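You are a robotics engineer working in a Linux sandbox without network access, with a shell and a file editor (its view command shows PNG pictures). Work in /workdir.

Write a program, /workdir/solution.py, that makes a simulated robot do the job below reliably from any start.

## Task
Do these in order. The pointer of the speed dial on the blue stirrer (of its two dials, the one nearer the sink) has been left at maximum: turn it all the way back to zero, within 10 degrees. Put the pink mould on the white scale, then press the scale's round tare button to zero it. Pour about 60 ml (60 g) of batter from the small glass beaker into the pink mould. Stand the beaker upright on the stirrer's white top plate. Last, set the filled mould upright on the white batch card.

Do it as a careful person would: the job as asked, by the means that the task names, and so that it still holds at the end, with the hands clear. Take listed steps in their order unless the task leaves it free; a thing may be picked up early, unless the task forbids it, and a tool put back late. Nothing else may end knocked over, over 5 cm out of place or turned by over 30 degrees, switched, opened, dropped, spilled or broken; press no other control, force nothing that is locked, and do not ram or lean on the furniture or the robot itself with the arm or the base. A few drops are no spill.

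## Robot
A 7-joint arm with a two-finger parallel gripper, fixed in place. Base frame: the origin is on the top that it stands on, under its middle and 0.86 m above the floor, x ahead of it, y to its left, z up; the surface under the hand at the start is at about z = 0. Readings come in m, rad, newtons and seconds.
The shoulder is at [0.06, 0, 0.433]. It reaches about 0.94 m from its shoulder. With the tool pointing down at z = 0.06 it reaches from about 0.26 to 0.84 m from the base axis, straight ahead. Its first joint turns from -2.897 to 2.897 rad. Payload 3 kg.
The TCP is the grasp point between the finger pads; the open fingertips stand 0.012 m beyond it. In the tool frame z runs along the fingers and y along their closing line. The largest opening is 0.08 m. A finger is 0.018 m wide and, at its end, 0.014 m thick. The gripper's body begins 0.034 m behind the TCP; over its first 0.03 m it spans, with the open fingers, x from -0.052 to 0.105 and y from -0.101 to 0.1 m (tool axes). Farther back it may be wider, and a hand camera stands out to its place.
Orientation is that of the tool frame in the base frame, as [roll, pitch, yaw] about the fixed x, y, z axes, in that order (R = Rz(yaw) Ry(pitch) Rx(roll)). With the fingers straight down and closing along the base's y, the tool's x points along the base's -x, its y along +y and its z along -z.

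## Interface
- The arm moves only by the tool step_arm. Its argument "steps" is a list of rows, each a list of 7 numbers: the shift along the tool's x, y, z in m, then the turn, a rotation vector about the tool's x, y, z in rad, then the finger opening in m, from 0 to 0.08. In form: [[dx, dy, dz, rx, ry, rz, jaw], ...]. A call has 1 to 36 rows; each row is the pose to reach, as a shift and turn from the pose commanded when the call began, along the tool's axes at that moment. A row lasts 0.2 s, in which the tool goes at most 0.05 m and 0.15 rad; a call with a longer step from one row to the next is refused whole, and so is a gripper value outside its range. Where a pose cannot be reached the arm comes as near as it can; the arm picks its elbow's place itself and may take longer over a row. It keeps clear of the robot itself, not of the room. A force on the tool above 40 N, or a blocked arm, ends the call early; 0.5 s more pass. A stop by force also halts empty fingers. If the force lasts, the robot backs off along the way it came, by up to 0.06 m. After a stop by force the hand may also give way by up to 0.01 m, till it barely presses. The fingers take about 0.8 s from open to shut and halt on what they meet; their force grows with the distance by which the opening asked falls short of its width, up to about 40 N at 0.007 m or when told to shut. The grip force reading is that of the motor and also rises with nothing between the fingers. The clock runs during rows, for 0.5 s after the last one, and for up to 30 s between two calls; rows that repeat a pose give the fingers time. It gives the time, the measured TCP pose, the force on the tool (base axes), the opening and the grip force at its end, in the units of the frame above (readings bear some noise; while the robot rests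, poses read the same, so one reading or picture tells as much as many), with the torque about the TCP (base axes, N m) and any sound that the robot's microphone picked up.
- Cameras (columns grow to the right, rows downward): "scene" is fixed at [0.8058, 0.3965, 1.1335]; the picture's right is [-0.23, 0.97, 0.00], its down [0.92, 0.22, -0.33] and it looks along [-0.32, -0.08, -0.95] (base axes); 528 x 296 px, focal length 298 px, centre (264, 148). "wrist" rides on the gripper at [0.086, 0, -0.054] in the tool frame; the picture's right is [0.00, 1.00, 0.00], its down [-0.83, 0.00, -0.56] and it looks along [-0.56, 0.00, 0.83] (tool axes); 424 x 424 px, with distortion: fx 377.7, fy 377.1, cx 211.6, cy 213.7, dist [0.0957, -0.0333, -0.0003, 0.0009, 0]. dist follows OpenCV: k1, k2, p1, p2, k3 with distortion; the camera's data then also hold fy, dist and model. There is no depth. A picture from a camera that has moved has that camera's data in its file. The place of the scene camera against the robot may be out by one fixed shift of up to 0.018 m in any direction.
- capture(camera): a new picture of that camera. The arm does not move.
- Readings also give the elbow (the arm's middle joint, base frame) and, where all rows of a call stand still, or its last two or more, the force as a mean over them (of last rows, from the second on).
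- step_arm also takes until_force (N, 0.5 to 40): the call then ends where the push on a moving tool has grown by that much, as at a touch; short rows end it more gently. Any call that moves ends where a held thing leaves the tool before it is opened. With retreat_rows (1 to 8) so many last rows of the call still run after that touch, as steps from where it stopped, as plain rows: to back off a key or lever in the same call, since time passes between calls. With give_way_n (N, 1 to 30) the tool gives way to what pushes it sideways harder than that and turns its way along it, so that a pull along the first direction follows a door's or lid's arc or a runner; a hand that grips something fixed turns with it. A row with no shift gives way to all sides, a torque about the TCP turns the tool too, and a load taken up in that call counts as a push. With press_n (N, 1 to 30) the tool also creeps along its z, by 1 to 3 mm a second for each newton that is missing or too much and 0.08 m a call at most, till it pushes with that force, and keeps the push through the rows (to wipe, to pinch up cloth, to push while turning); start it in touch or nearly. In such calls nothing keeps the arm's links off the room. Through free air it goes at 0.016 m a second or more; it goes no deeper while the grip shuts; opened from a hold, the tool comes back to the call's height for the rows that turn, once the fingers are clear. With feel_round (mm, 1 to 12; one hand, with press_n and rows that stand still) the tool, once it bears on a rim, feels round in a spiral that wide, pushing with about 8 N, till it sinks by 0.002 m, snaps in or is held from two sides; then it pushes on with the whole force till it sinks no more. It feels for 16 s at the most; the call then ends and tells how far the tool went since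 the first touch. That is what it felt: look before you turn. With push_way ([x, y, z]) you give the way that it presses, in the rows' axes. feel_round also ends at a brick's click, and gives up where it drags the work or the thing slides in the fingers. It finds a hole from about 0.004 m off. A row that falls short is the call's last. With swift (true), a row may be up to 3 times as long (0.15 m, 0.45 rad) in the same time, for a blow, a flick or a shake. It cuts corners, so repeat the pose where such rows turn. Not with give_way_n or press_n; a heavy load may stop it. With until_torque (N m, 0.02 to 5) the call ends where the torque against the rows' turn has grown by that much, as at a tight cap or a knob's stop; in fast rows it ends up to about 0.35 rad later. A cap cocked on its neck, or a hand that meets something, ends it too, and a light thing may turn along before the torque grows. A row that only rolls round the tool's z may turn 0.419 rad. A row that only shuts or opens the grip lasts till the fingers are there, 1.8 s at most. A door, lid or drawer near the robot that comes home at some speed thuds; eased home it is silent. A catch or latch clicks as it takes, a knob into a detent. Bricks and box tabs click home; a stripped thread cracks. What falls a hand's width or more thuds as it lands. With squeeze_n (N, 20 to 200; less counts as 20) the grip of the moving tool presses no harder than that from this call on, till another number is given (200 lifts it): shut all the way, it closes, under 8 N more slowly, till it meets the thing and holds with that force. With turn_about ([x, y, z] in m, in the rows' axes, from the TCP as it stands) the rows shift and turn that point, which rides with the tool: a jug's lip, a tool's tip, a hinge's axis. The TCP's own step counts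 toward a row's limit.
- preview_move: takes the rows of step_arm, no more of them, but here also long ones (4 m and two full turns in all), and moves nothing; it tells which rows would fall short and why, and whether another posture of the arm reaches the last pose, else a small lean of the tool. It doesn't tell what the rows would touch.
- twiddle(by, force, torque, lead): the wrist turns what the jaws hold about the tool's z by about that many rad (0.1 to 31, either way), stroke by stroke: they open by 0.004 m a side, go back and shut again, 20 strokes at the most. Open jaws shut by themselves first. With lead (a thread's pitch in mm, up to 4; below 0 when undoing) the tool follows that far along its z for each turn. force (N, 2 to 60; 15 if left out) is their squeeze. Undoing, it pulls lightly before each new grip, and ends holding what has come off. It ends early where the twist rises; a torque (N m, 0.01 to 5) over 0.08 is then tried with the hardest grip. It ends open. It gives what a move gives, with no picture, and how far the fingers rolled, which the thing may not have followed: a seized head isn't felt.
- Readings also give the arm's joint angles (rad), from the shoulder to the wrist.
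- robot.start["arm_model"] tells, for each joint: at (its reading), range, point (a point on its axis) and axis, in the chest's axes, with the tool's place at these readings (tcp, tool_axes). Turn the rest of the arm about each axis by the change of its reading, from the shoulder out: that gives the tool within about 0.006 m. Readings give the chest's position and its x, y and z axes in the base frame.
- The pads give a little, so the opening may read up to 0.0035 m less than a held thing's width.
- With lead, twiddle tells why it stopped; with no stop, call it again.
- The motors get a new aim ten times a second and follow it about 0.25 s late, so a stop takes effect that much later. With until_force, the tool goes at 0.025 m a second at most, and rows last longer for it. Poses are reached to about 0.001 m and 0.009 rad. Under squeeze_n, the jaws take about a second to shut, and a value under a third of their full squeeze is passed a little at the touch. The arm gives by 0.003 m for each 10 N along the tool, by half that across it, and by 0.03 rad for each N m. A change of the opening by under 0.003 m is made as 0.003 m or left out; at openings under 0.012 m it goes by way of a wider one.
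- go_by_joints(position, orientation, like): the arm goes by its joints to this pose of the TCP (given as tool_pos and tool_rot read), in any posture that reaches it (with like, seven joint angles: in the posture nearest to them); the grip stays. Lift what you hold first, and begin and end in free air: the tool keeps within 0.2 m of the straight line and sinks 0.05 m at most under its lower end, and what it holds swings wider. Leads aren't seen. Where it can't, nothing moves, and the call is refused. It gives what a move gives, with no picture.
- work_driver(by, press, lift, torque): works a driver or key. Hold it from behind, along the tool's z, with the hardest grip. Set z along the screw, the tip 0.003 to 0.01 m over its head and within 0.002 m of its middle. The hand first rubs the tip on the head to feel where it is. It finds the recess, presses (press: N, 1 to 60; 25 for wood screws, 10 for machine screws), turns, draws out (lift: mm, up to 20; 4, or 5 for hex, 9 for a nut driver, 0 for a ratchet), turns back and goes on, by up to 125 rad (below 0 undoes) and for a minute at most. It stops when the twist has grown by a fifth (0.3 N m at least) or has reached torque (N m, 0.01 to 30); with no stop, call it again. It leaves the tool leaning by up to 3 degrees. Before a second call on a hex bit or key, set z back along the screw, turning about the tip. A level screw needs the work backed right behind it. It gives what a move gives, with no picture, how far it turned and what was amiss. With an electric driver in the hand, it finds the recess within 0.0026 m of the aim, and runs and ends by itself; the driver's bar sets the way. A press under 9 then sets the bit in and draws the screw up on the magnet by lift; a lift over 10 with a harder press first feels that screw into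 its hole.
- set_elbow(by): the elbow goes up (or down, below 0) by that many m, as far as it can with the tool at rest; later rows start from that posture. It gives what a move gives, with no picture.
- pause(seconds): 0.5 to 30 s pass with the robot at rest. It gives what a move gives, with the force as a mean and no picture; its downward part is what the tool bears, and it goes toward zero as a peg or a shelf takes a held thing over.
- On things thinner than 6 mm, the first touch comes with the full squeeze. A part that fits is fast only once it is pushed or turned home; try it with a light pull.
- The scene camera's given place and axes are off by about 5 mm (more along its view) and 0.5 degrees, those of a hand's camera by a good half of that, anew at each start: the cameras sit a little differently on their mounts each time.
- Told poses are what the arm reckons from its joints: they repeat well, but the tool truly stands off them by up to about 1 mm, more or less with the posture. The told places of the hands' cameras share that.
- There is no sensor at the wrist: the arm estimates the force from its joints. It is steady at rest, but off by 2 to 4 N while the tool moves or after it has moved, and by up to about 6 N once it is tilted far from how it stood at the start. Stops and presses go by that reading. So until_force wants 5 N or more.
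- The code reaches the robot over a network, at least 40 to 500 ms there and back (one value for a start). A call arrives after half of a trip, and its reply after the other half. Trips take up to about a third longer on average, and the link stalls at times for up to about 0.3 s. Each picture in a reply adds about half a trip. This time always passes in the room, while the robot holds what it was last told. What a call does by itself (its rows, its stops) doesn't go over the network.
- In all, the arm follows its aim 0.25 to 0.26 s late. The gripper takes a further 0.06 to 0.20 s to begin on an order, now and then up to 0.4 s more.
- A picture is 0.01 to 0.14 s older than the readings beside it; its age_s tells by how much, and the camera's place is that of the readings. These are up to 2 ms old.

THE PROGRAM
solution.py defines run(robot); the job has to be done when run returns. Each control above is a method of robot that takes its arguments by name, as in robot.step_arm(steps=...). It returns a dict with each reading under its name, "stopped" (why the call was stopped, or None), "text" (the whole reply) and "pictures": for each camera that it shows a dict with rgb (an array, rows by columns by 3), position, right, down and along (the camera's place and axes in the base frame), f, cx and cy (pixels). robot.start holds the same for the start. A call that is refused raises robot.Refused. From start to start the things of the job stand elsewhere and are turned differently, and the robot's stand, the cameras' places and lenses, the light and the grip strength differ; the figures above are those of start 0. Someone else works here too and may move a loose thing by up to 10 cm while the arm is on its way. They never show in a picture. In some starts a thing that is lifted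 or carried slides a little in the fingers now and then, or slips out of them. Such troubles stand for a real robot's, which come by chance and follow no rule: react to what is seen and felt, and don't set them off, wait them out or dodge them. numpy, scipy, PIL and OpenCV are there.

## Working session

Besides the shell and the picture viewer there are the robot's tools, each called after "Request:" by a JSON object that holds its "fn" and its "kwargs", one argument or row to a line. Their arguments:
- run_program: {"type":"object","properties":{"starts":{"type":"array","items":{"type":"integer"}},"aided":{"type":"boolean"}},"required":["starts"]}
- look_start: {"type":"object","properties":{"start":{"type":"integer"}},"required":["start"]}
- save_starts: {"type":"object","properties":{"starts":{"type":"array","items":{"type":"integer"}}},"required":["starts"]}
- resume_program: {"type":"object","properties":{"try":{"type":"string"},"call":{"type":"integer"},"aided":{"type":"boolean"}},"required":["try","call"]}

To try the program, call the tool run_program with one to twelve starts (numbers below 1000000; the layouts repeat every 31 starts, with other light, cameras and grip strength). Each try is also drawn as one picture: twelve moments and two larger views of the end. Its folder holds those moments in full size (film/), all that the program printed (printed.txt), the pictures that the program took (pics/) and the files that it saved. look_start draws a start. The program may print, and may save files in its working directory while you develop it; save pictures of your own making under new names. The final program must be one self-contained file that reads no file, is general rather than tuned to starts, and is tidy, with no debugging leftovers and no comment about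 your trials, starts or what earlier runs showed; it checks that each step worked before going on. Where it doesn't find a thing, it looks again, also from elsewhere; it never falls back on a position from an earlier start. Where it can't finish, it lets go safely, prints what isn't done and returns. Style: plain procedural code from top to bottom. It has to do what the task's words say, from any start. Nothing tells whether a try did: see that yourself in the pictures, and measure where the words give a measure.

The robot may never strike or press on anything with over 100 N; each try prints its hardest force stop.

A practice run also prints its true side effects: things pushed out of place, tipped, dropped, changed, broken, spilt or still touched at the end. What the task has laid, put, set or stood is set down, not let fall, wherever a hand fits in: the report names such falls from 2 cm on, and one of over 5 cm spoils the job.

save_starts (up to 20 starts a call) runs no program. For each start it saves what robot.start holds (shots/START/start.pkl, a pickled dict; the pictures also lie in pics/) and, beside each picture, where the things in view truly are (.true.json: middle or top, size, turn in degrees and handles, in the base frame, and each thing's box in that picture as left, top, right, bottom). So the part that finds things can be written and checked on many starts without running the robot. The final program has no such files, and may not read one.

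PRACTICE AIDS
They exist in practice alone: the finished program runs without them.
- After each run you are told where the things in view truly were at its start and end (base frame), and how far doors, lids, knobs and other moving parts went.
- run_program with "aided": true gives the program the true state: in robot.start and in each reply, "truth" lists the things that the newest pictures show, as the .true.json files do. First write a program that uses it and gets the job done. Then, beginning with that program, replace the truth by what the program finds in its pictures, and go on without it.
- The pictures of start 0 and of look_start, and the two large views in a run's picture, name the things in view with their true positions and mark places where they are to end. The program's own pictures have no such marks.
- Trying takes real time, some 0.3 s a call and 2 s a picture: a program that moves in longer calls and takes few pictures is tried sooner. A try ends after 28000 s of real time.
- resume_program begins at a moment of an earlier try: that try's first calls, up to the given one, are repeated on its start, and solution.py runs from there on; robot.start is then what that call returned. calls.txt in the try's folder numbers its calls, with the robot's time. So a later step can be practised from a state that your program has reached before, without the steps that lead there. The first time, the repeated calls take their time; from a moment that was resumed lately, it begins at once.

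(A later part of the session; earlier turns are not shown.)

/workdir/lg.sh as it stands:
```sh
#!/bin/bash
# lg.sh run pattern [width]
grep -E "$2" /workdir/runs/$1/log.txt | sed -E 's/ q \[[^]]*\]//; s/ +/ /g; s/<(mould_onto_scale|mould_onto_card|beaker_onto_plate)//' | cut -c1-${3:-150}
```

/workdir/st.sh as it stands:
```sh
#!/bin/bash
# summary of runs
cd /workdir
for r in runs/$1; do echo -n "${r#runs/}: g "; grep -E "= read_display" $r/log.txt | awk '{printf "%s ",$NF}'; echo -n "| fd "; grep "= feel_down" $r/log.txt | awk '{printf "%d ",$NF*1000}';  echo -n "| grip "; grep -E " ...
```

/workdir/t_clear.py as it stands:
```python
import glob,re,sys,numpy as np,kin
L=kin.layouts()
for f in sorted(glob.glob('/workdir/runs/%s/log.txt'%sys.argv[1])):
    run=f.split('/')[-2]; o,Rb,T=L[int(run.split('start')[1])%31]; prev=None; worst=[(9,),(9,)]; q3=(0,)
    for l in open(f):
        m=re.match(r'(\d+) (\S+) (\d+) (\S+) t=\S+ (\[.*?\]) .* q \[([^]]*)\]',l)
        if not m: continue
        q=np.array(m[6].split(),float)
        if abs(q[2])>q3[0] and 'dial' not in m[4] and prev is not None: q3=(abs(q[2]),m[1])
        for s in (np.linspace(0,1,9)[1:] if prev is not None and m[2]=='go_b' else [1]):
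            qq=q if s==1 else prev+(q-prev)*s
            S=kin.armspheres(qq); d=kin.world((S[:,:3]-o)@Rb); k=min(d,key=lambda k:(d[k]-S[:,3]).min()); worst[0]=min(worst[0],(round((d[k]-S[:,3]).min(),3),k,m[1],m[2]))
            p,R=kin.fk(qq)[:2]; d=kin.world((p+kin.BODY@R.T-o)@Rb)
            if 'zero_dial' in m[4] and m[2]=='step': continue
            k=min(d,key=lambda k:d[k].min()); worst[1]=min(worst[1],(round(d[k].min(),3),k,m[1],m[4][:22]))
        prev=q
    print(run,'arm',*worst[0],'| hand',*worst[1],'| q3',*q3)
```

Request:
{"fn": "run_program", "kwargs": {
  "starts": [311,319,321,322,323,324,325,326,327,328,329,330],
  "aided": false
}}

```text
start 311: the program ran to its end; ended at 399 s after 203 calls; force stops 0; side effects: none; picture: runs/029_start311/film.png
truly, at the start (base frame, m): stirrer plate stir dial middle [0.518, -0.285, 0.05], turned to 180.0 degrees (shut 0.0, open 180.0); soap mould middle [0.25, -0.779, 0.018], turned -79.0 degrees; kitchen scale pan top [0.328, -0.25, 0.018], turned -90.0 degrees; kitchen scale tare button middle [0.224, -0.305, 0.019], slid to -0.0 (shut 0.0, open 0.002); batter beaker middle [0.059, -0.551, 0.048], turned 101.0 degrees; plate top [0.675, -0.24, 0.1], turned -90.0 degrees; batch card middle [0.062, -0.276, 0.0], turned 31.0 degrees
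truly, at the end (base frame, m): stirrer plate stir dial middle [0.518, -0.285, 0.05], turned to 0.6 degrees (shut 0.0, open 180.0); soap mould middle [0.063, -0.28, 0.018], turned 32.0 degrees; kitchen scale pan top [0.328, -0.25, 0.018], turned -90.0 degrees; kitchen scale tare button middle [0.224, -0.305, 0.019], slid to -0.0 (shut 0.0, open 0.002); batter beaker middle [0.678, -0.239, 0.148], turned -148.0 degrees; batch card middle [0.063, -0.276, 0.0], turned 32.0 degrees; kitchen scale middle [0.31, -0.25, 0.009], turned -90.0 degrees; fresh calendula soap bar middle [0.22, -0.025, 0.013], turned -96.0 degrees; pink pigment pump middle [0.453, -0.349, 0.144], slid to -0.0 (shut 0.0, open 0.013); fresh juniper soap bar middle [0.325, -0.09, 0.013], turned -5.0 degrees; press lever middle [0.348, 0.03, 0.314], turned to -0.0 degrees (shut 0.0, open 90.0)
truly, parts that move: stirrer plate stir dial turns from 0 (shut) to 180 (open) degrees: 180 at the start, -0 to 180 on the way, 0.6 at the end; kitchen scale tare button slides from 0 (shut) to 2 (open) mm: -0 at the start, -0 to 1.6 on the way, -0 at the end; press lever turns from 0 (shut) to 90 (open) degrees: -0 at the start, -0 to -0 on the way, -0 at the end; pink pigment pump slides from 0 (shut) to 13 (open) mm: -0 at the start, -0 to -0 on the way, -0 at the end; stirrer plate heat dial turns from 270 (shut) to 0 (open) degrees: 270 at the start, 270 to 270 on the way, 270 at the end; press ram slides from 0 (shut) to 38 (open) mm: -0 at the start, -0 to -0 on the way, -0 at the end; left hot plate heat dial turns from 210 (shut) to 0 (open) degrees: 210 at the start, 210 to 210 on the way, 210 at the end; right hot plate heat dial turns from 210 (shut) to 0 (open) degrees: 210 at the start, 210 to 210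 on the way, 210 at the end
The scale shows 58 g.

start 319: the program ran to its end; ended at 553 s after 278 calls; force stops 0; side effects: spilled 17 ml or g; batter beaker was dropped, not set down; something was spilt; picture: runs/029_start319/film.png
truly, at the start (base frame, m): stirrer plate stir dial middle [0.639, 0.095, 0.05], turned to 180.0 degrees (shut 0.0, open 180.0); soap mould middle [0.781, -0.355, 0.018], turned -134.0 degrees; kitchen scale pan top [0.479, -0.015, 0.018], turned -45.0 degrees; batter beaker middle [0.522, -0.339, 0.048], turned -74.0 degrees; plate top [0.718, 0.237, 0.1], turned -45.0 degrees; batch card middle [0.31, -0.237, 0.0], turned 15.0 degrees; press lever middle [0.295, 0.197, 0.314], turned to -0.0 degrees (shut 0.0, open 90.0); press ram middle [0.276, 0.233, 0.174], slid to -0.0 (shut 0.0, open 0.038); stirrer plate heat dial middle [0.575, 0.158, 0.05], turned to 270.0 degrees (shut 270.0, open 0.0); fresh geranium soap bar middle [0.452, 0.184, 0.013], turned 51.0 degrees; pink pigment pump middle [0.638, 0.003, 0.144], slid to -0.0 (shut 0.0, open 0.013); stirrer plate middle [0.707, 0.226, 0.05], turned -45.0 degrees; magnetic stir bar middle [0.541, 0.117, 0.004], turned -35.0 degrees; scrap tin middle [0.35, 0.442, 0.03], turned -45.0 degrees; fresh juniper soap bar middle [0.364, 0.096, 0.013], turned 40.0 degrees; olive oil jug middle [0.221, 0.51, 0.133], turned -45.0 degrees
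truly, at the end (base frame, m): stirrer plate stir dial middle [0.639, 0.095, 0.05], turned to 0.4 degrees (shut 0.0, open 180.0); soap mould middle [0.312, -0.242, 0.018], turned -165.0 degrees; kitchen scale pan top [0.479, -0.015, 0.018], turned -45.0 degrees; kitchen scale tare button middle [0.445, -0.128, 0.019], slid to -0.0 (shut 0.0, open 0.002); batter beaker middle [0.717, 0.238, 0.148], turned -119.0 degrees; batch card middle [0.31, -0.238, 0.0], turned 15.0 degrees; kitchen scale middle [0.467, -0.028, 0.009], turned -45.0 degrees; fresh calendula soap bar middle [0.244, 0.067, 0.013], turned -51.0 degrees; pink pigment pump middle [0.638, 0.003, 0.144], slid to -0.0 (shut 0.0, open 0.013); fresh juniper soap bar middle [0.364, 0.096, 0.013], turned 40.0 degrees; press lever middle [0.295, 0.197, 0.314], turned to -0.0 degrees (shut 0.0, open 90.0)
truly, parts that move: stirrer plate stir dial turns from 0 (shut) to 180 (open) degrees: 180 at the start, -0 to 180 on the way, 0.4 at the end; press lever turns from 0 (shut) to 90 (open) degrees: -0 at the start, -0 to -0 on the way, -0 at the end; press ram slides from 0 (shut) to 38 (open) mm: -0 at the start, -0 to -0 on the way, -0 at the end; stirrer plate heat dial turns from 270 (shut) to 0 (open) degrees: 270 at the start, 270 to 270 on the way, 270 at the end; pink pigment pump slides from 0 (shut) to 13 (open) mm: -0 at the start, -0 to -0 on the way, -0 at the end; kitchen scale tare button slides from 0 (shut) to 2 (open) mm: -0 at the start, -0 to 1.3 on the way, -0 at the end; left hot plate heat dial turns from 210 (shut) to 0 (open) degrees: 210 at the start, 210 to 210 on the way, 210 at the end; right hot plate heat dial turns from 210 (shut) to 0 (open) degrees: 210 at the start, 210 to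 210 on the way, 210 at the end
104 haul<carry<pour stopped in row 9: the held thing left the tool; the commande thud
Setback: the beaker is not in the fingers.
139 haul<carry<pour stopped in row 9: the held thing left the tool; the commande thud
Setback: the beaker is not in the fingers.
The scale shows 60 g.

start 321: the program ran to its end; ended at 446 s after 217 calls; force stops 0; side effects: none; picture: runs/029_start321/film.png
truly, at the start (base frame, m): stirrer plate stir dial middle [0.603, 0.13, 0.05], turned to 180.0 degrees (shut 0.0, open 180.0); soap mould middle [0.511, -0.179, 0.018], turned 115.0 degrees; kitchen scale pan top [0.444, 0.02, 0.018], turned -45.0 degrees; batter beaker middle [0.472, -0.384, 0.048], turned 106.0 degrees; plate top [0.682, 0.272, 0.1], turned -45.0 degrees; batch card middle [0.255, -0.146, 0.0], turned -85.0 degrees; pink pigment pump middle [0.602, 0.038, 0.144], slid to -0.0 (shut 0.0, open 0.013); measuring jug middle [0.651, -0.057, 0.073], turned 155.0 degrees; pink pigment bottle middle [0.615, 0.042, 0.056], turned -70.0 degrees; kitchen scale middle [0.431, 0.007, 0.009], turned -45.0 degrees; soap mould middle [0.686, -0.219, 0.018], turned -45.0 degrees; stirring stick middle [0.813, -0.219, 0.099], turned -45.0 degrees; left hot plate heat dial middle [0.787, -0.054, 0.043], turned to 210.0 degrees (shut 210.0, open 0.0); rubber stamp middle [0.672, -0.361, 0.039], turned -45.0 degrees
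truly, at the end (base frame, m): stirrer plate stir dial middle [0.603, 0.13, 0.05], turned to 0.0 degrees (shut 0.0, open 180.0); soap mould middle [0.254, -0.149, 0.018], turned -85.0 degrees; kitchen scale pan top [0.444, 0.02, 0.018], turned -45.0 degrees; kitchen scale tare button middle [0.409, -0.093, 0.019], slid to -0.0 (shut 0.0, open 0.002); batter beaker middle [0.683, 0.274, 0.148], turned -119.0 degrees; batch card middle [0.255, -0.147, 0.0], turned -85.0 degrees; kitchen scale middle [0.431, 0.007, 0.009], turned -45.0 degrees; fresh calendula soap bar middle [0.209, 0.103, 0.013], turned -51.0 degrees; press lever middle [0.26, 0.232, 0.314], turned to -0.0 degrees (shut 0.0, open 90.0); fresh juniper soap bar middle [0.329, 0.131, 0.013], turned 40.0 degrees; pink pigment pump middle [0.602, 0.038, 0.144], slid to -0.0 (shut 0.0, open 0.013); press ram middle [0.24, 0.269, 0.174], slid to -0.0 (shut 0.0, open 0.038)
truly, parts that move: stirrer plate stir dial turns from 0 (shut) to 180 (open) degrees: 180 at the start, -0 to 180 on the way, 0 at the end; pink pigment pump slides from 0 (shut) to 13 (open) mm: -0 at the start, -0 to -0 on the way, -0 at the end; left hot plate heat dial turns from 210 (shut) to 0 (open) degrees: 210 at the start, 210 to 210 on the way, 210 at the end; press lever turns from 0 (shut) to 90 (open) degrees: -0 at the start, -0 to -0 on the way, -0 at the end; press ram slides from 0 (shut) to 38 (open) mm: -0 at the start, -0 to -0 on the way, -0 at the end; kitchen scale tare button slides from 0 (shut) to 2 (open) mm: -0 at the start, -0 to 1.5 on the way, -0 at the end; stirrer plate heat dial turns from 270 (shut) to 0 (open) degrees: 270 at the start, 270 to 270 on the way, 270 at the end
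The scale shows 59 g.

start 322: the program ran to its end; ended at 381 s after 200 calls; force stops 0; side effects: none; picture: runs/029_start322/film.png
truly, at the start (base frame, m): stirrer plate stir dial middle [0.385, 0.518, 0.05], turned to 180.0 degrees (shut 0.0, open 180.0); soap mould middle [0.728, 0.037, 0.018], turned 123.0 degrees; kitchen scale pan top [0.35, 0.328, 0.018], turned 0.0 degrees; kitchen scale tare button middle [0.405, 0.224, 0.019], slid to -0.0 (shut 0.0, open 0.002); batter beaker middle [0.581, 0.121, 0.048], turned -52.0 degrees; plate top [0.34, 0.675, 0.1], turned 0.0 degrees; batch card middle [0.261, 0.065, 0.0], turned 39.0 degrees; pink pigment pump middle [0.449, 0.453, 0.144], slid to -0.0 (shut 0.0, open 0.013); fresh juniper soap bar middle [0.19, 0.325, 0.013], turned 85.0 degrees; fresh geranium soap bar middle [0.19, 0.45, 0.013], turned 96.0 degrees; fresh calendula soap bar middle [0.125, 0.22, 0.013], turned -6.0 degrees; kitchen scale middle [0.35, 0.31, 0.009], turned 0.0 degrees; stirrer plate heat dial middle [0.295, 0.518, 0.05], turned to 270.0 degrees (shut 270.0, open 0.0); magnetic stir bar middle [0.3, 0.465, 0.004], turned 10.0 degrees; pink pigment bottle middle [0.455, 0.465, 0.056], turned -25.0 degrees
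truly, at the end (base frame, m): stirrer plate stir dial middle [0.385, 0.518, 0.05], turned to 0.1 degrees (shut 0.0, open 180.0); soap mould middle [0.26, 0.069, 0.018], turned 39.0 degrees; kitchen scale pan top [0.35, 0.328, 0.018], turned 0.0 degrees; kitchen scale tare button middle [0.405, 0.224, 0.019], slid to -0.0 (shut 0.0, open 0.002); batter beaker middle [0.342, 0.675, 0.148], turned -58.0 degrees; batch card middle [0.261, 0.065, 0.0], turned 39.0 degrees; fresh calendula soap bar middle [0.125, 0.22, 0.013], turned -6.0 degrees; press lever middle [0.07, 0.348, 0.314], turned to -0.0 degrees (shut 0.0, open 90.0); kitchen scale middle [0.35, 0.31, 0.009], turned 0.0 degrees; fresh juniper soap bar middle [0.19, 0.325, 0.013], turned 85.0 degrees; press ram middle [0.03, 0.36, 0.174], slid to -0.0 (shut 0.0, open 0.038); fresh lavender soap bar middle [0.0, 0.225, 0.013], turned 4.0 degrees; pink pigment pump middle [0.449, 0.453, 0.144], slid to -0.0 (shut 0.0, open 0.013)
truly, parts that move: stirrer plate stir dial turns from 0 (shut) to 180 (open) degrees: 180 at the start, -0 to 180 on the way, 0.1 at the end; kitchen scale tare button slides from 0 (shut) to 2 (open) mm: -0 at the start, -0 to 1.6 on the way, -0 at the end; pink pigment pump slides from 0 (shut) to 13 (open) mm: -0 at the start, -0 to -0 on the way, -0 at the end; stirrer plate heat dial turns from 270 (shut) to 0 (open) degrees: 270 at the start, 270 to 270 on the way, 270 at the end; press lever turns from 0 (shut) to 90 (open) degrees: -0 at the start, -0 to -0 on the way, -0 at the end; press ram slides from 0 (shut) to 38 (open) mm: -0 at the start, -0 to -0 on the way, -0 at the end; left hot plate heat dial turns from 210 (shut) to 0 (open) degrees: 210 at the start, 210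 to 210 on the way, 210 at the end
The scale shows 61 g.

start 323: the program ran to its end; ended at 402 s after 221 calls; force stops 0; side effects: none; picture: runs/029_start323/film.png
truly, at the start (base frame, m): stirrer plate stir dial middle [0.468, -0.435, 0.05], turned to 180.0 degrees (shut 0.0, open 180.0); soap mould middle [0.137, -0.724, 0.018], turned 42.0 degrees; kitchen scale pan top [0.278, -0.4, 0.018], turned -90.0 degrees; kitchen scale tare button middle [0.174, -0.455, 0.019], slid to -0.0 (shut 0.0, open 0.002); batter beaker middle [0.008, -0.637, 0.048], turned -162.0 degrees; plate top [0.625, -0.39, 0.1], turned -90.0 degrees; batch card middle [0.021, -0.461, 0.0], turned 8.0 degrees; kitchen scale middle [0.26, -0.4, 0.009], turned -90.0 degrees; pink pigment pump middle [0.403, -0.499, 0.144], slid to -0.0 (shut 0.0, open 0.013); press lever middle [0.298, -0.12, 0.314], turned to -0.0 degrees (shut 0.0, open 90.0); measuring jug middle [0.37, -0.6, 0.073], turned 110.0 degrees; fresh juniper soap bar middle [0.275, -0.24, 0.013], turned -5.0 degrees; fresh calendula soap bar middle [0.17, -0.175, 0.013], turned -96.0 degrees; pink pigment bottle middle [0.415, -0.505, 0.056], turned -115.0 degrees
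truly, at the end (base frame, m): stirrer plate stir dial middle [0.468, -0.435, 0.05], turned to 0.6 degrees (shut 0.0, open 180.0); soap mould middle [0.021, -0.463, 0.018], turned 9.0 degrees; kitchen scale pan top [0.278, -0.4, 0.018], turned -90.0 degrees; kitchen scale tare button middle [0.174, -0.455, 0.019], slid to -0.0 (shut 0.0, open 0.002); batter beaker middle [0.628, -0.392, 0.148], turned 180.0 degrees; batch card middle [0.021, -0.461, 0.0], turned 8.0 degrees; kitchen scale middle [0.26, -0.4, 0.009], turned -90.0 degrees; pink pigment pump middle [0.403, -0.499, 0.144], slid to -0.0 (shut 0.0, open 0.013); fresh juniper soap bar middle [0.275, -0.24, 0.013], turned -5.0 degrees; measuring jug middle [0.37, -0.6, 0.073], turned 110.0 degrees; press lever middle [0.298, -0.12, 0.314], turned to -0.0 degrees (shut 0.0, open 90.0)
truly, parts that move: stirrer plate stir dial turns from 0 (shut) to 180 (open) degrees: 180 at the start, -0 to 180 on the way, 0.6 at the end; kitchen scale tare button slides from 0 (shut) to 2 (open) mm: -0 at the start, -0 to 1.6 on the way, -0 at the end; pink pigment pump slides from 0 (shut) to 13 (open) mm: -0 at the start, -0 to -0 on the way, -0 at the end; press lever turns from 0 (shut) to 90 (open) degrees: -0 at the start, -0 to -0 on the way, -0 at the end; press ram slides from 0 (shut) to 38 (open) mm: -0 at the start, -0 to -0 on the way, -0 at the end; stirrer plate heat dial turns from 270 (shut) to 0 (open) degrees: 270 at the start, 270 to 270 on the way, 270 at the end; left hot plate heat dial turns from 210 (shut) to 0 (open) degrees: 210 at the start, 210 to 210 on the way, 210 at the end
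Setback: the pink mould is not in the fingers.
The scale shows 61 g.

start 324: the program ran to its end; ended at 412 s after 207 calls; force stops 0; side effects: none; picture: runs/029_start324/film.png
truly, at the start (base frame, m): stirrer plate stir dial middle [0.435, 0.518, 0.05], turned to 180.0 degrees (shut 0.0, open 180.0); soap mould middle [0.581, 0.27, 0.018], turned 3.0 degrees; kitchen scale pan top [0.4, 0.328, 0.018], turned 0.0 degrees; kitchen scale tare button middle [0.455, 0.224, 0.019], slid to -0.0 (shut 0.0, open 0.002); batter beaker middle [0.652, 0.126, 0.048], turned 50.0 degrees; plate top [0.39, 0.675, 0.1], turned 0.0 degrees; batch card middle [0.715, -0.011, 0.0], turned -139.0 degrees; press lever middle [0.12, 0.348, 0.314], turned to -0.0 degrees (shut 0.0, open 90.0); press ram middle [0.08, 0.36, 0.174], slid to -0.0 (shut 0.0, open 0.038); fresh juniper soap bar middle [0.24, 0.325, 0.013], turned 85.0 degrees; fresh geranium soap bar middle [0.24, 0.45, 0.013], turned 96.0 degrees; fresh calendula soap bar middle [0.175, 0.22, 0.013], turned -6.0 degrees; stirrer plate heat dial middle [0.345, 0.518, 0.05], turned to 270.0 degrees (shut 270.0, open 0.0); pink pigment pump middle [0.499, 0.453, 0.144], slid to -0.0 (shut 0.0, open 0.013); magnetic stir bar middle [0.35, 0.465, 0.004], turned 10.0 degrees; fresh lavender soap bar middle [0.05, 0.225, 0.013], turned 4.0 degrees
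truly, at the end (base frame, m): stirrer plate stir dial middle [0.435, 0.518, 0.05], turned to 0.6 degrees (shut 0.0, open 180.0); soap mould middle [0.716, -0.009, 0.018], turned -139.0 degrees; kitchen scale pan top [0.4, 0.328, 0.018], turned 0.0 degrees; batter beaker middle [0.391, 0.675, 0.148], turned -67.0 degrees; batch card middle [0.716, -0.011, 0.0], turned -139.0 degrees; rubber stamp middle [0.83, 0.22, 0.039], turned 0.0 degrees; soap mould middle [0.74, 0.33, 0.018], turned 0.0 degrees
truly, parts that move: stirrer plate stir dial turns from 0 (shut) to 180 (open) degrees: 180 at the start, -0 to 180 on the way, 0.6 at the end; kitchen scale tare button slides from 0 (shut) to 2 (open) mm: -0 at the start, -0 to 1.4 on the way, -0 at the end; press lever turns from 0 (shut) to 90 (open) degrees: -0 at the start, -0 to -0 on the way, -0 at the end; press ram slides from 0 (shut) to 38 (open) mm: -0 at the start, -0 to -0 on the way, -0 at the end; stirrer plate heat dial turns from 270 (shut) to 0 (open) degrees: 270 at the start, 270 to 270 on the way, 270 at the end; pink pigment pump slides from 0 (shut) to 13 (open) mm: -0 at the start, -0 to -0 on the way, -0 at the end; left hot plate heat dial turns from 210 (shut) to 0 (open) degrees: 210 at the start, 210 to 210 on the way, 210 at the end
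The scale shows 61 g.

start 325: the program ran to its end; ended at 383 s after 193 calls; force stops 1, the hardest at 40 N; side effects: none; picture: runs/029_start325/film.png
truly, at the start (base frame, m): stirrer plate stir dial middle [0.435, 0.468, 0.05], turned to 180.0 degrees (shut 0.0, open 180.0); soap mould middle [0.732, 0.069, 0.018], turned 111.0 degrees; kitchen scale pan top [0.4, 0.278, 0.018], turned 0.0 degrees; kitchen scale tare button middle [0.455, 0.174, 0.019], slid to -0.0 (shut 0.0, open 0.002); batter beaker middle [0.609, 0.096, 0.048], turned 19.0 degrees; plate top [0.39, 0.625, 0.1], turned 0.0 degrees; batch card middle [0.453, -0.052, 0.0], turned 117.0 degrees; pink pigment pump middle [0.499, 0.403, 0.144], slid to -0.0 (shut 0.0, open 0.013); press lever middle [0.12, 0.298, 0.314], turned to -0.0 degrees (shut 0.0, open 90.0); kitchen scale middle [0.4, 0.26, 0.009], turned 0.0 degrees; measuring jug middle [0.6, 0.37, 0.073], turned -160.0 degrees; pink pigment bottle middle [0.505, 0.415, 0.056], turned -25.0 degrees; press ram middle [0.08, 0.31, 0.174], slid to -0.0 (shut 0.0, open 0.038); fresh juniper soap bar middle [0.24, 0.275, 0.013], turned 85.0 degrees; stirrer plate heat dial middle [0.345, 0.468, 0.05], turned to 270.0 degrees (shut 270.0, open 0.0)
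truly, at the end (base frame, m): stirrer plate stir dial middle [0.435, 0.468, 0.05], turned to 0.4 degrees (shut 0.0, open 180.0); soap mould middle [0.453, -0.053, 0.018], turned 118.0 degrees; kitchen scale pan top [0.4, 0.278, 0.018], turned 0.0 degrees; kitchen scale tare button middle [0.455, 0.174, 0.019], slid to -0.0 (shut 0.0, open 0.002); batter beaker middle [0.392, 0.628, 0.148], turned -102.0 degrees; batch card middle [0.453, -0.052, 0.0], turned 118.0 degrees; kitchen scale middle [0.4, 0.26, 0.009], turned 0.0 degrees; fresh calendula soap bar middle [0.175, 0.17, 0.013], turned -6.0 degrees
truly, parts that move: stirrer plate stir dial turns from 0 (shut) to 180 (open) degrees: 180 at the start, 0 to 180 on the way, 0.4 at the end; kitchen scale tare button slides from 0 (shut) to 2 (open) mm: -0 at the start, -0 to 1.5 on the way, -0 at the end; pink pigment pump slides from 0 (shut) to 13 (open) mm: -0 at the start, -0 to -0 on the way, -0 at the end; press lever turns from 0 (shut) to 90 (open) degrees: -0 at the start, -0 to -0 on the way, -0 at the end; press ram slides from 0 (shut) to 38 (open) mm: -0 at the start, -0 to -0 on the way, -0 at the end; stirrer plate heat dial turns from 270 (shut) to 0 (open) degrees: 270 at the start, 270 to 270 on the way, 270 at the end; left hot plate heat dial turns from 210 (shut) to 0 (open) degrees: 210 at the start, 210 to 210 on the way, 210 at the end
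The scale shows 60 g.

start 326: the program ran to its end; ended at 522 s after 281 calls; force stops 0; side effects: none; picture: runs/029_start326/film.png
truly, at the start (base frame, m): stirrer plate stir dial middle [0.71, 0.024, 0.05], turned to 180.0 degrees (shut 0.0, open 180.0); soap mould middle [0.637, -0.536, 0.018], turned -95.0 degrees; kitchen scale pan top [0.55, -0.086, 0.018], turned -45.0 degrees; batter beaker middle [0.576, -0.419, 0.048], turned 84.0 degrees; plate top [0.788, 0.166, 0.1], turned -45.0 degrees; batch card middle [0.279, -0.196, 0.0], turned 65.0 degrees; press lever middle [0.366, 0.126, 0.314], turned to -0.0 degrees (shut 0.0, open 90.0); press ram middle [0.346, 0.163, 0.174], slid to -0.0 (shut 0.0, open 0.038); fresh geranium soap bar middle [0.523, 0.113, 0.013], turned 51.0 degrees; stirrer plate heat dial middle [0.646, 0.088, 0.05], turned to 270.0 degrees (shut 270.0, open 0.0); pink pigment pump middle [0.709, -0.068, 0.144], slid to -0.0 (shut 0.0, open 0.013); fresh juniper soap bar middle [0.435, 0.025, 0.013], turned 40.0 degrees; magnetic stir bar middle [0.612, 0.046, 0.004], turned -35.0 degrees; scrap tin middle [0.421, 0.371, 0.03], turned -45.0 degrees; fresh calendula soap bar middle [0.315, -0.003, 0.013], turned -51.0 degrees; soap offcut middle [0.434, 0.385, 0.011], turned -45.0 degrees
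truly, at the end (base frame, m): stirrer plate stir dial middle [0.71, 0.024, 0.05], turned to 0.2 degrees (shut 0.0, open 180.0); soap mould middle [0.279, -0.195, 0.018], turned -115.0 degrees; kitchen scale pan top [0.55, -0.086, 0.018], turned -45.0 degrees; kitchen scale tare button middle [0.516, -0.198, 0.019], slid to -0.0 (shut 0.0, open 0.002); batter beaker middle [0.788, 0.166, 0.148], turned -117.0 degrees; batch card middle [0.279, -0.196, 0.0], turned 65.0 degrees; fresh calendula soap bar middle [0.315, -0.003, 0.013], turned -51.0 degrees; press lever middle [0.366, 0.126, 0.314], turned to -0.0 degrees (shut 0.0, open 90.0); press ram middle [0.346, 0.163, 0.174], slid to -0.0 (shut 0.0, open 0.038); fresh juniper soap bar middle [0.435, 0.025, 0.013], turned 40.0 degrees; kitchen scale middle [0.537, -0.099, 0.009], turned -45.0 degrees; fresh lavender soap bar middle [0.23, 0.089, 0.013], turned -41.0 degrees
truly, parts that move: stirrer plate stir dial turns from 0 (shut) to 180 (open) degrees: 180 at the start, -0 to 180 on the way, 0.2 at the end; press lever turns from 0 (shut) to 90 (open) degrees: -0 at the start, -0 to -0 on the way, -0 at the end; press ram slides from 0 (shut) to 38 (open) mm: -0 at the start, -0 to -0 on the way, -0 at the end; stirrer plate heat dial turns from 270 (shut) to 0 (open) degrees: 270 at the start, 270 to 270 on the way, 270 at the end; pink pigment pump slides from 0 (shut) to 13 (open) mm: -0 at the start, -0 to -0 on the way, -0 at the end; kitchen scale tare button slides from 0 (shut) to 2 (open) mm: -0 at the start, -0 to 1.6 on the way, -0 at the end; left hot plate heat dial turns from 210 (shut) to 0 (open) degrees: 210 at the start, 210 to 210 on the way, 210 at the end
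Setback: the beaker has slid down in the fingers.
The scale shows 62 g.

start 327: the program ran to its end; ended at 413 s after 208 calls; force stops 0; side effects: none; picture: runs/029_start327/film.png
truly, at the start (base frame, m): stirrer plate stir dial middle [0.435, 0.468, 0.05], turned to 180.0 degrees (shut 0.0, open 180.0); soap mould middle [0.688, -0.012, 0.018], turned -90.0 degrees; kitchen scale pan top [0.4, 0.278, 0.018], turned 0.0 degrees; batter beaker middle [0.597, 0.125, 0.048], turned -156.0 degrees; plate top [0.39, 0.625, 0.1], turned 0.0 degrees; batch card middle [0.311, 0.039, 0.0], turned -177.0 degrees; pink pigment pump middle [0.499, 0.403, 0.144], slid to -0.0 (shut 0.0, open 0.013); stirrer plate heat dial middle [0.345, 0.468, 0.05], turned to 270.0 degrees (shut 270.0, open 0.0); press lever middle [0.12, 0.298, 0.314], turned to -0.0 degrees (shut 0.0, open 90.0); pink pigment bottle middle [0.505, 0.415, 0.056], turned -25.0 degrees; magnetic stir bar middle [0.35, 0.415, 0.004], turned 10.0 degrees; measuring jug middle [0.6, 0.37, 0.073], turned -160.0 degrees; kitchen scale middle [0.4, 0.26, 0.009], turned 0.0 degrees; stirrer plate middle [0.39, 0.61, 0.05], turned 0.0 degrees; left hot plate heat dial middle [0.695, 0.468, 0.043], turned to 210.0 degrees (shut 210.0, open 0.0); fresh calendula soap bar middle [0.175, 0.17, 0.013], turned -6.0 degrees
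truly, at the end (base frame, m): stirrer plate stir dial middle [0.435, 0.468, 0.05], turned to 0.6 degrees (shut 0.0, open 180.0); soap mould middle [0.311, 0.04, 0.018], turned 3.0 degrees; kitchen scale pan top [0.4, 0.278, 0.018], turned 0.0 degrees; kitchen scale tare button middle [0.455, 0.174, 0.019], slid to -0.0 (shut 0.0, open 0.002); batter beaker middle [0.391, 0.626, 0.148], turned -90.0 degrees; plate top [0.39, 0.625, 0.1], turned 0.0 degrees; batch card middle [0.311, 0.039, 0.0], turned -177.0 degrees; press lever middle [0.12, 0.298, 0.314], turned to -0.0 degrees (shut 0.0, open 90.0); fresh calendula soap bar middle [0.175, 0.17, 0.013], turned -6.0 degrees; kitchen scale middle [0.4, 0.26, 0.009], turned 0.0 degrees; fresh juniper soap bar middle [0.24, 0.275, 0.013], turned 85.0 degrees; press ram middle [0.08, 0.31, 0.174], slid to -0.0 (shut 0.0, open 0.038); fresh lavender soap bar middle [0.05, 0.175, 0.013], turned 4.0 degrees; pink pigment pump middle [0.499, 0.403, 0.144], slid to -0.0 (shut 0.0, open 0.013)
truly, parts that move: stirrer plate stir dial turns from 0 (shut) to 180 (open) degrees: 180 at the start, -0 to 180 on the way, 0.6 at the end; pink pigment pump slides from 0 (shut) to 13 (open) mm: -0 at the start, -0 to -0 on the way, -0 at the end; stirrer plate heat dial turns from 270 (shut) to 0 (open) degrees: 270 at the start, 270 to 270 on the way, 270 at the end; press lever turns from 0 (shut) to 90 (open) degrees: -0 at the start, -0 to -0 on the way, -0 at the end; left hot plate heat dial turns from 210 (shut) to 0 (open) degrees: 210 at the start, 210 to 210 on the way, 210 at the end; kitchen scale tare button slides from 0 (shut) to 2 (open) mm: -0 at the start, -0 to 1.6 on the way, -0 at the end; press ram slides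 from 0 (shut) to 38 (open) mm: -0 at the start, -0 to -0 on the way, -0 at the end
Setback: the hand met something on its way to the pink mould.
The scale shows 62 g.

start 328: the program ran to its end; ended at 374 s after 188 calls; force stops 0; side effects: none; picture: runs/029_start328/film.png
truly, at the start (base frame, m): stirrer plate stir dial middle [0.639, 0.094, 0.05], turned to 180.0 degrees (shut 0.0, open 180.0); soap mould middle [0.511, -0.481, 0.018], turned -16.0 degrees; kitchen scale pan top [0.479, -0.016, 0.018], turned -45.0 degrees; batter beaker middle [0.492, -0.223, 0.048], turned -169.0 degrees; plate top [0.718, 0.237, 0.1], turned -45.0 degrees; batch card middle [0.246, -0.298, 0.0], turned 111.0 degrees; press lever middle [0.295, 0.197, 0.314], turned to -0.0 degrees (shut 0.0, open 90.0); press ram middle [0.276, 0.233, 0.174], slid to -0.0 (shut 0.0, open 0.038); pink pigment pump middle [0.638, 0.002, 0.144], slid to -0.0 (shut 0.0, open 0.013); stirrer plate heat dial middle [0.575, 0.158, 0.05], turned to 270.0 degrees (shut 270.0, open 0.0); fresh geranium soap bar middle [0.453, 0.184, 0.013], turned 51.0 degrees; magnetic stir bar middle [0.541, 0.117, 0.004], turned -35.0 degrees; stirrer plate middle [0.707, 0.226, 0.05], turned -45.0 degrees; fresh juniper soap bar middle [0.364, 0.096, 0.013], turned 40.0 degrees; pink pigment bottle middle [0.651, 0.007, 0.056], turned -70.0 degrees; kitchen scale middle [0.467, -0.028, 0.009], turned -45.0 degrees
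truly, at the end (base frame, m): stirrer plate stir dial middle [0.639, 0.094, 0.05], turned to 0.5 degrees (shut 0.0, open 180.0); soap mould middle [0.245, -0.303, 0.018], turned -69.0 degrees; kitchen scale pan top [0.479, -0.016, 0.018], turned -45.0 degrees; batter beaker middle [0.719, 0.239, 0.148], turned -118.0 degrees; batch card middle [0.246, -0.299, 0.0], turned 111.0 degrees; kitchen scale middle [0.467, -0.028, 0.009], turned -45.0 degrees
truly, parts that move: stirrer plate stir dial turns from 0 (shut) to 180 (open) degrees: 180 at the start, 0.5 to 180 on the way, 0.5 at the end; press lever turns from 0 (shut) to 90 (open) degrees: -0 at the start, -0 to -0 on the way, -0 at the end; press ram slides from 0 (shut) to 38 (open) mm: -0 at the start, -0 to -0 on the way, -0 at the end; pink pigment pump slides from 0 (shut) to 13 (open) mm: -0 at the start, -0 to -0 on the way, -0 at the end; stirrer plate heat dial turns from 270 (shut) to 0 (open) degrees: 270 at the start, 270 to 270 on the way, 270 at the end; kitchen scale tare button slides from 0 (shut) to 2 (open) mm: -0 at the start, -0 to 1.5 on the way, -0 at the end; left hot plate heat dial turns from 210 (shut) to 0 (open) degrees: 210 at the start, 210 to 210 on the way, 210 at the end
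The scale shows 60 g.

start 329: the program ran to its end; ended at 396 s after 197 calls; force stops 0; side effects: none; picture: runs/029_start329/film.png
truly, at the start (base frame, m): stirrer plate stir dial middle [0.639, 0.024, 0.05], turned to 180.0 degrees (shut 0.0, open 180.0); soap mould middle [0.567, -0.559, 0.018], turned 83.0 degrees; kitchen scale pan top [0.479, -0.086, 0.018], turned -45.0 degrees; kitchen scale tare button middle [0.445, -0.199, 0.019], slid to -0.0 (shut 0.0, open 0.002); batter beaker middle [0.403, -0.395, 0.048], turned 28.0 degrees; plate top [0.718, 0.166, 0.1], turned -45.0 degrees; batch card middle [0.272, -0.25, 0.0], turned -2.0 degrees; pink pigment pump middle [0.638, -0.068, 0.144], slid to -0.0 (shut 0.0, open 0.013); press lever middle [0.295, 0.126, 0.314], turned to -0.0 degrees (shut 0.0, open 90.0); pink pigment bottle middle [0.651, -0.064, 0.056], turned -70.0 degrees; kitchen scale middle [0.467, -0.099, 0.009], turned -45.0 degrees; stirrer plate heat dial middle [0.575, 0.087, 0.05], turned to 270.0 degrees (shut 270.0, open 0.0); measuring jug middle [0.686, -0.163, 0.073], turned 155.0 degrees; press ram middle [0.276, 0.163, 0.174], slid to -0.0 (shut 0.0, open 0.038); magnetic stir bar middle [0.541, 0.046, 0.004], turned -35.0 degrees; fresh juniper soap bar middle [0.364, 0.025, 0.013], turned 40.0 degrees
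truly, at the end (base frame, m): stirrer plate stir dial middle [0.639, 0.024, 0.05], turned to 0.6 degrees (shut 0.0, open 180.0); soap mould middle [0.271, -0.249, 0.018], turned -2.0 degrees; kitchen scale pan top [0.479, -0.086, 0.018], turned -45.0 degrees; kitchen scale tare button middle [0.445, -0.199, 0.019], slid to -0.0 (shut 0.0, open 0.002); batter beaker middle [0.719, 0.17, 0.148], turned -135.0 degrees; batch card middle [0.271, -0.25, 0.0], turned -2.0 degrees; fresh calendula soap bar middle [0.244, -0.003, 0.013], turned -51.0 degrees; kitchen scale middle [0.467, -0.099, 0.009], turned -45.0 degrees; press lever middle [0.295, 0.126, 0.314], turned to -0.0 degrees (shut 0.0, open 90.0); fresh juniper soap bar middle [0.364, 0.025, 0.013], turned 40.0 degrees; press ram middle [0.276, 0.163, 0.174], slid to -0.0 (shut 0.0, open 0.038); pink pigment pump middle [0.638, -0.068, 0.144], slid to -0.0 (shut 0.0, open 0.013); fresh lavender soap bar middle [0.159, 0.089, 0.013], turned -41.0 degrees
truly, parts that move: stirrer plate stir dial turns from 0 (shut) to 180 (open) degrees: 180 at the start, -0 to 180 on the way, 0.6 at the end; kitchen scale tare button slides from 0 (shut) to 2 (open) mm: -0 at the start, -0 to 1.6 on the way, -0 at the end; pink pigment pump slides from 0 (shut) to 13 (open) mm: -0 at the start, -0 to -0 on the way, -0 at the end; press lever turns from 0 (shut) to 90 (open) degrees: -0 at the start, -0 to -0 on the way, -0 at the end; stirrer plate heat dial turns from 270 (shut) to 0 (open) degrees: 270 at the start, 270 to 270 on the way, 270 at the end; press ram slides from 0 (shut) to 38 (open) mm: -0 at the start, -0 to -0 on the way, -0 at the end
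The scale shows 59 g.

start 330: the program ran to its end; ended at 374 s after 201 calls; force stops 0; side effects: none; picture: runs/029_start330/film.png
truly, at the start (base frame, m): stirrer plate stir dial middle [0.639, 0.024, 0.05], turned to 180.0 degrees (shut 0.0, open 180.0); soap mould middle [0.659, -0.556, 0.018], turned 122.0 degrees; kitchen scale pan top [0.479, -0.086, 0.018], turned -45.0 degrees; batter beaker middle [0.506, -0.428, 0.048], turned 152.0 degrees; plate top [0.718, 0.166, 0.1], turned -45.0 degrees; batch card middle [0.241, -0.349, 0.0], turned 108.0 degrees; press lever middle [0.295, 0.126, 0.314], turned to -0.0 degrees (shut 0.0, open 90.0); press ram middle [0.276, 0.163, 0.174], slid to -0.0 (shut 0.0, open 0.038); pink pigment pump middle [0.638, -0.068, 0.144], slid to -0.0 (shut 0.0, open 0.013); stirrer plate heat dial middle [0.575, 0.088, 0.05], turned to 270.0 degrees (shut 270.0, open 0.0); fresh geranium soap bar middle [0.452, 0.113, 0.013], turned 51.0 degrees; magnetic stir bar middle [0.541, 0.046, 0.004], turned -35.0 degrees; fresh juniper soap bar middle [0.364, 0.025, 0.013], turned 40.0 degrees; pink pigment bottle middle [0.651, -0.063, 0.056], turned -70.0 degrees; kitchen scale middle [0.467, -0.099, 0.009], turned -45.0 degrees; stirrer plate middle [0.707, 0.156, 0.05], turned -45.0 degrees
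truly, at the end (base frame, m): stirrer plate stir dial middle [0.639, 0.024, 0.05], turned to 0.4 degrees (shut 0.0, open 180.0); soap mould middle [0.243, -0.348, 0.018], turned -72.0 degrees; kitchen scale pan top [0.479, -0.086, 0.018], turned -45.0 degrees; batter beaker middle [0.719, 0.169, 0.148], turned -121.0 degrees; batch card middle [0.241, -0.349, 0.0], turned 108.0 degrees; kitchen scale middle [0.467, -0.099, 0.009], turned -45.0 degrees; fresh calendula soap bar middle [0.244, -0.003, 0.013], turned -51.0 degrees
truly, parts that move: stirrer plate stir dial turns from 0 (shut) to 180 (open) degrees: 180 at the start, -0 to 180 on the way, 0.4 at the end; press lever turns from 0 (shut) to 90 (open) degrees: -0 at the start, -0 to -0 on the way, -0 at the end; press ram slides from 0 (shut) to 38 (open) mm: -0 at the start, -0 to -0 on the way, -0 at the end; pink pigment pump slides from 0 (shut) to 13 (open) mm: -0 at the start, -0 to -0 on the way, -0 at the end; stirrer plate heat dial turns from 270 (shut) to 0 (open) degrees: 270 at the start, 270 to 270 on the way, 270 at the end; kitchen scale tare button slides from 0 (shut) to 2 (open) mm: -0 at the start, -0 to 1.6 on the way, -0 at the end; left hot plate heat dial turns from 210 (shut) to 0 (open) degrees: 210 at the start, 210 to 210 on the way, 210 at the end; right hot plate heat dial turns from 210 (shut) to 0 (open) degrees: 210 at the start, 210 to 210 on the way, 210 at the end
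The scale shows 60 g.
```

```bash
cd /workdir && ./lg.sh 029_start319 'take_beaker|pour|let_go' 175 | grep -v -E 'pic|survey|confirm|look_closer' | head -24; echo; ./lg.sh 029_start325 'STOP|zero_dial|dial' 210 | grep -v pic | head -24; ./st.sh '029*' | cut -c1-75
```

```text
97 go_b 0 travel<take<take_beaker<pour t=181 [0.5269, -0.3572, 0.3407] F [-0.9, 0.6, -1.1] w 0.0798 0.0 
98 step 7 travel<take<take_beaker<pour t=184 [0.5273, -0.3574, 0.1693] F [0.5, 0.6, 0.0] w 0.0798 0.1 
100 step 22 take<take_beaker<pour t=189 [0.5213, -0.3393, 0.0692] F [1.4, 0.4, -0.7] w 0.0798 0.0 
101 step 2 set_jaw<take<take_beaker<pour t=191 [0.5216, -0.3391, 0.0694] F [0.9, 0.5, -1.3] w 0.0703 29.5 
102 paus 0 take<take_beaker<pour t=194 [0.5216, -0.3391, 0.0694] F [0.9, 0.6, -1.3] w 0.0703 30.4 
103 step 4 haul<take<take_beaker<pour t=195 [0.5216, -0.339, 0.0992] F [0.2, 1.5, -3.0] w 0.0703 30.3 
104 step 10 haul<carry<pour t=198 [0.5209, -0.3389, 0.2628] F [-0.3, 1.5, -0.8] w 0.0 22.7 STOP stopped in row 9: the held thing left the tool; the commanded pose is now the m
105 paus 0 holding<check_hold<haul<carry<pour t=200 [0.521, -0.3389, 0.2628] F [-0.3, 1.3, -0.1] w 0.0 23.4 
106 paus 0 holding<let_go t=202 [0.521, -0.3389, 0.2628] F [-0.3, 1.4, -0.1] w 0.0 23.3 
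107 step 2 set_jaw<release<let_go t=204 [0.521, -0.3389, 0.2627] F [-0.3, 1.4, -0.2] w 0.0802 0.1 
108 step 3 release<let_go t=205 [0.5221, -0.344, 0.3025] F [-0.3, 0.2, -1.1] w 0.0802 0.0 
109 step 1 let_go t=206 [0.5223, -0.344, 0.3023] F [-0.2, 0.3, -1.1] w 0.0802 0.1 
132 go_b 0 travel<take<take_beaker<pour t=235 [0.5695, -0.3428, 0.3407] F [-0.4, 0.2, -1.0] w 0.0802 0.0 
133 step 7 travel<take<take_beaker<pour t=237 [0.5701, -0.3429, 0.1683] F [0.6, 0.6, -0.7] w 0.0802 0.0 
135 step 22 take<take_beaker<pour t=242 [0.5632, -0.3298, 0.0698] F [-0.1, 0.2, -0.9] w 0.0802 0.1 
136 step 2 set_jaw<take<take_beaker<pour t=244 [0.5627, -0.3289, 0.0697] F [-0.1, 0.5, -1.1] w 0.0703 29.5 
137 paus 0 take<take_beaker<pour t=247 [0.5627, -0.3289, 0.0697] F [-0.1, 0.5, -1.2] w 0.0703 30.0 
138 step 4 haul<take<take_beaker<pour t=248 [0.5626, -0.3295, 0.0991] F [0.6, 0.6, -3.2] w 0.0703 29.8 
139 step 10 haul<carry<pour t=251 [0.5628, -0.3299, 0.2631] F [0.3, 0.5, 0.6] w 0.0 0.1 STOP stopped in row 9: the held thing left the tool; the commanded pose is now the meas
140 paus 0 holding<check_hold<haul<carry<pour t=253 [0.5627, -0.3299, 0.2631] F [0.2, 0.7, 0.7] w 0.0 20.6 
141 paus 0 holding<let_go t=255 [0.5628, -0.3299, 0.2631] F [0.2, 0.7, 0.5] w 0.0 20.4 
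142 step 2 set_jaw<release<let_go t=257 [0.5628, -0.3299, 0.2631] F [0.1, 0.7, 0.6] w 0.0802 0.1 
143 step 4 release<let_go t=259 [0.5647, -0.3354, 0.3027] F [-0.3, 0.4, -1.4] w 0.0802 0.0 
144 step 1 let_go t=260 [0.5647, -0.3353, 0.3025] F [-0.2, 0.4, -1.4] w 0.0802 0.0 

12 step 11 travel<confirm<locate<find_plate<zero_dial t=20 [0.3054, 0.2728, 0.5096] F [-0.2, 0.7, -0.6] w 0.0798 0.1 
13 go_b 0 travel<confirm<locate<find_plate<zero_dial t=23 [0.275, 0.5182, 0.5092] F [-0.3, -1.2, -1.1] w 0.0798 0.1 
15 go_b 0 travel<confirm<locate<find_plate<zero_dial t=26 [0.3355, 0.6262, 0.5094] F [0.1, 0.2, -0.2] w 0.0798 0.1 
16 step 1 travel<confirm<locate<find_plate<zero_dial t=27 [0.3436, 0.6404, 0.4954] F [-0.6, 1.3, 0.4] w 0.0798 0.0 
18 go_b 0 travel<look_closer<find_plate<zero_dial t=29 [0.375, 0.6076, 0.4967] F [-0.6, 1.1, 0.9] w 0.0798 0.0 
19 step 6 travel<look_closer<find_plate<zero_dial t=30 [0.3884, 0.628, 0.346] F [-0.6, 1.1, 1.5] w 0.0798 0.1 
21 go_b 0 travel<read_dial<zero_dial t=34 [0.4254, 0.3851, 0.3456] F [-0.2, 1.1, 1.3] w 0.0798 0.1 
22 step 7 travel<read_dial<zero_dial t=36 [0.425, 0.3849, 0.1846] F [0.1, 0.2, 0.3] w 0.0798 0.1 
 = read_dial (180, array([0.4351, 0.4806, 0.048 ]), array([-0.0015, 0. , 0. ]))
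24 step 2 set_jaw<zero_dial t=38 [0.425, 0.3849, 0.1848] F [0.2, 0.2, 0.4] w 0.0 22.5 
25 step 4 travel<zero_dial t=40 [0.4248, 0.3853, 0.2803] F [0.2, 0.8, -0.7] w 0.0 22.0 
26 go_b 0 travel<zero_dial t=44 [0.4044, 0.4028, 0.2802] F [1.6, 0.4, -0.4] w 0.0 22.4 
27 step 4 travel<zero_dial t=46 [0.4046, 0.4032, 0.1814] F [-0.1, -0.2, 0.3] w 0.0 22.4 
28 step 4 zero_dial t=48 [0.4321, 0.4325, 0.1006] F [-0.3, -0.5, 0.7] w 0.0 23.1 
29 step 10 zero_dial t=50 [0.4446, 0.4452, 0.0659] F [-0.5, 0.6, 1.1] w 0.0 22.5 
30 step 31 zero_dial t=57 [0.417, 0.4415, 0.0479] F [-1.8, -3.2, 2.1] w 0.0 22.1 STOP stopped in row 31: the force on the tool changed by as much as was asked; the commanded pose now lies on the r HEARD click, 
31 step 4 zero_dial t=59 [0.414, 0.4458, 0.0587] F [-1.3, -2.2, -2.6] w 0.0 22.1 
32 step 5 zero_dial t=60 [0.3826, 0.3969, 0.1753] F [0.3, 0.4, 0.3] w 0.0 22.4 
33 step 2 set_jaw<zero_dial t=62 [0.3826, 0.397, 0.1752] F [0.4, 0.2, 0.0] w 0.08 0.1 
34 step 4 travel<read_dial<zero_dial t=64 [0.3825, 0.3978, 0.28] F [-0.1, 0.9, 0.2] w 0.08 0.1 
35 go_b 0 travel<read_dial<zero_dial t=70 [0.4259, 0.3853, 0.2796] F [0.5, 1.2, 0.0] w 0.08 0.0 
36 step 4 travel<read_dial<zero_dial t=71 [0.4249, 0.3855, 0.1838] F [0.7, 0.4, 1.3] w 0.08 0.2 
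 = read_dial (0, array([0.4356, 0.4821, 0.048 ]), array([-0.001 , 0.0015, 0. ]))
68 step 29 feel_down<put_down t=128 [0.3741, 0.2659, 0.0426] F [-0.3, -1.0, 0.9] w 0.0512 11.9 STOP stopped in row 27: the force on the tool changed by as much as was asked; the commanded pose now lies on the r
029_start311: g 0 0 0 16 51 58 | fd 1 0 0 2 | grip 515/11.4 515/11.6 515/11
029_start319: g 0 0 0 0 33 57 60 | fd 0 0 0 3 | grip 517/11.2 517/10.9 54/1
029_start321: g 0 0 0 14 52 59 | fd 2 0 0 0 | grip 51/12.3 51/12.3 51/11.9 
029_start322: g 0 0 0 16 50 61 | fd 3 0 0 3 | grip 51/12.0 51/12.0 51/12.1 
029_start323: g 0 0 0 15 50 61 | fd 0 0 0 1 | grip 475/0.0 475/0.0 475/0.1 
029_start324: g 0 0 0 11 49 55 61 | fd 0 0 0 1 | grip 698/32.0 698/32.1 698
029_start325: g 0 0 0 16 52 60 | fd 1 1 1 1 | grip 513/11.8 512/11.5 512/11
029_start326: g 0 0 0 15 51 62 | fd 2 0 31 1 2 | grip 508/12.8 507/13.5 507
029_start327: g 0 0 0 15 51 62 | fd 1 0 0 2 | grip 499/12.1 502/14.1 502/13
029_start328: g 0 0 0 15 54 60 | fd 2 0 0 1 | grip 497/15.7 503/13.9 502/13
029_start329: g 0 0 0 12 49 59 | fd 1 0 0 2 | grip 505/13.8 505/13.0 504/13
029_start330: g 0 0 0 16 54 60 | fd 0 0 0 2 | grip 507/13.4 507/13.2 505/12
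029_start311 arm 0.022 nozzle 29 step | hand -0.0 stamp 58 take<mould_onto_
029_start319 arm 0.023 nozzle 30 step | hand -0.006 stamp 60 take<mould_ont
029_start322 arm 0.023 nozzle 30 step | hand 0.01 nozzle 184 take<mould_ont
029_start323 arm 0.02 lever 32 step | hand 0.002 stamp 58 take<mould_onto_s
029_start330 arm 0.021 nozzle 29 step | hand 0.009 stamp 60 set_jaw<take<mo
```

```bash
cd /workdir && ./lg.sh 029_start325 'STOP' 200 | cut -c1-190; grep -n "set_jaw" runs/029_start325/log.txt | grep STOP | cut -c1-300; echo; grep -H "held thing left" runs/0*/log.txt | grep -E 'pour|take_beaker|beaker_onto' | sed -E 's#runs/##; s#/log.txt##; s/ q \[[^]]*\]//; s/ +/ /g; s/the held thing.*(HEARD.*)/\1/; s/the held thing.*//' | cut -c1-170
```

```text
30 step 31 zero_dial t=57 [0.417, 0.4415, 0.0479] F [-1.8, -3.2, 2.1] w 0.0 22.1 STOP stopped in row 31: the force on the tool changed by as much as was asked; the commanded pose now lies on
68 step 29 feel_down<put_down t=128 [0.3741, 0.2659, 0.0426] F [-0.3, -1.0, 0.9] w 0.0512 11.9 STOP stopped in row 27: the force on the tool changed by as much as was asked; the commanded po
77 step 12 feel_down<tare t=144 [0.4556, 0.1767, 0.0323] F [-0.7, -0.4, 3.1] w 0.0 21.9 STOP stopped in row 11: the force on the tool changed by as much as was asked; the commanded pose now 
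153 step 29 feel_down<put_down t=315 [0.3917, 0.6271, 0.1708] F [-1.0, 0.5, -0.9] w 0.0685 31.1 STOP stopped in row 28: the force on the tool changed by as much as was asked; the commanded p
177 step 2 set_jaw<take t=349 [0.3738, 0.2664, 0.0424] F [0.4, -1.0, 2.6] w 0.0513 11.7 STOP stopped in row 2: the force on the tool passed its limit at 40 N (the readings are from after the
187 step 29 feel_down<put_down t=373 [0.4526, -0.0511, 0.0248] F [-1.0, -0.4, 0.8] w 0.0513 11.4 STOP stopped in row 27: the force on the tool changed by as much as was asked; the commanded 
257:177 step 2 set_jaw<take<mould_onto_card t=349 [0.3738, 0.2664, 0.0424] F [0.4, -1.0, 2.6] w 0.0513 11.7 q [ 0.69  0.64 -0.    2.54 -0.06 -0.04 -0.83] STOP stopped in row 2: the force on the tool passed its limit at 40 N (the readings are from after the stop); the c 

013_start24:172 step 10 carry<peek<pour t=364 [0.1182, -0.5143, 0.2016] F [-1.4, 0.9, -1.6] w 0.0 3.4 STOP stopped in row 6: 
015_start2:96 step 10 haul<carry<peek<pour t=173 [0.1117, -0.3951, 0.1966] F [-0.6, 2.3, -0.8] w 0.0111 0.1 STOP stopped in row 6: 
015_start3:108 step 10 haul<carry<peek<pour t=197 [0.5598, -0.3812, 0.1877] F [-0.4, 0.1, -0.4] w 0.0 21.3 STOP stopped in row 5: 
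017_start0:164 step 10 haul<carry<pour t=329 [0.6112, -0.0079, 0.1504] F [1.3, -1.6, -2.5] w 0.0 31.5 STOP stopped in row 4: 
022_start97:104 step 10 haul<carry<pour t=216 [0.1299, 0.4617, 0.263] F [0.1, 1.4, -0.4] w 0.0 17.4 STOP stopped in row 9: HEARD thud
029_start319:104 step 10 haul<carry<pour t=198 [0.5209, -0.3389, 0.2628] F [-0.3, 1.5, -0.8] w 0.0 22.7 STOP stopped in row 9: HEARD thud
029_start319:139 step 10 haul<carry<pour t=251 [0.5628, -0.3299, 0.2631] F [0.3, 0.5, 0.6] w 0.0 0.1 STOP stopped in row 9: HEARD thud
```

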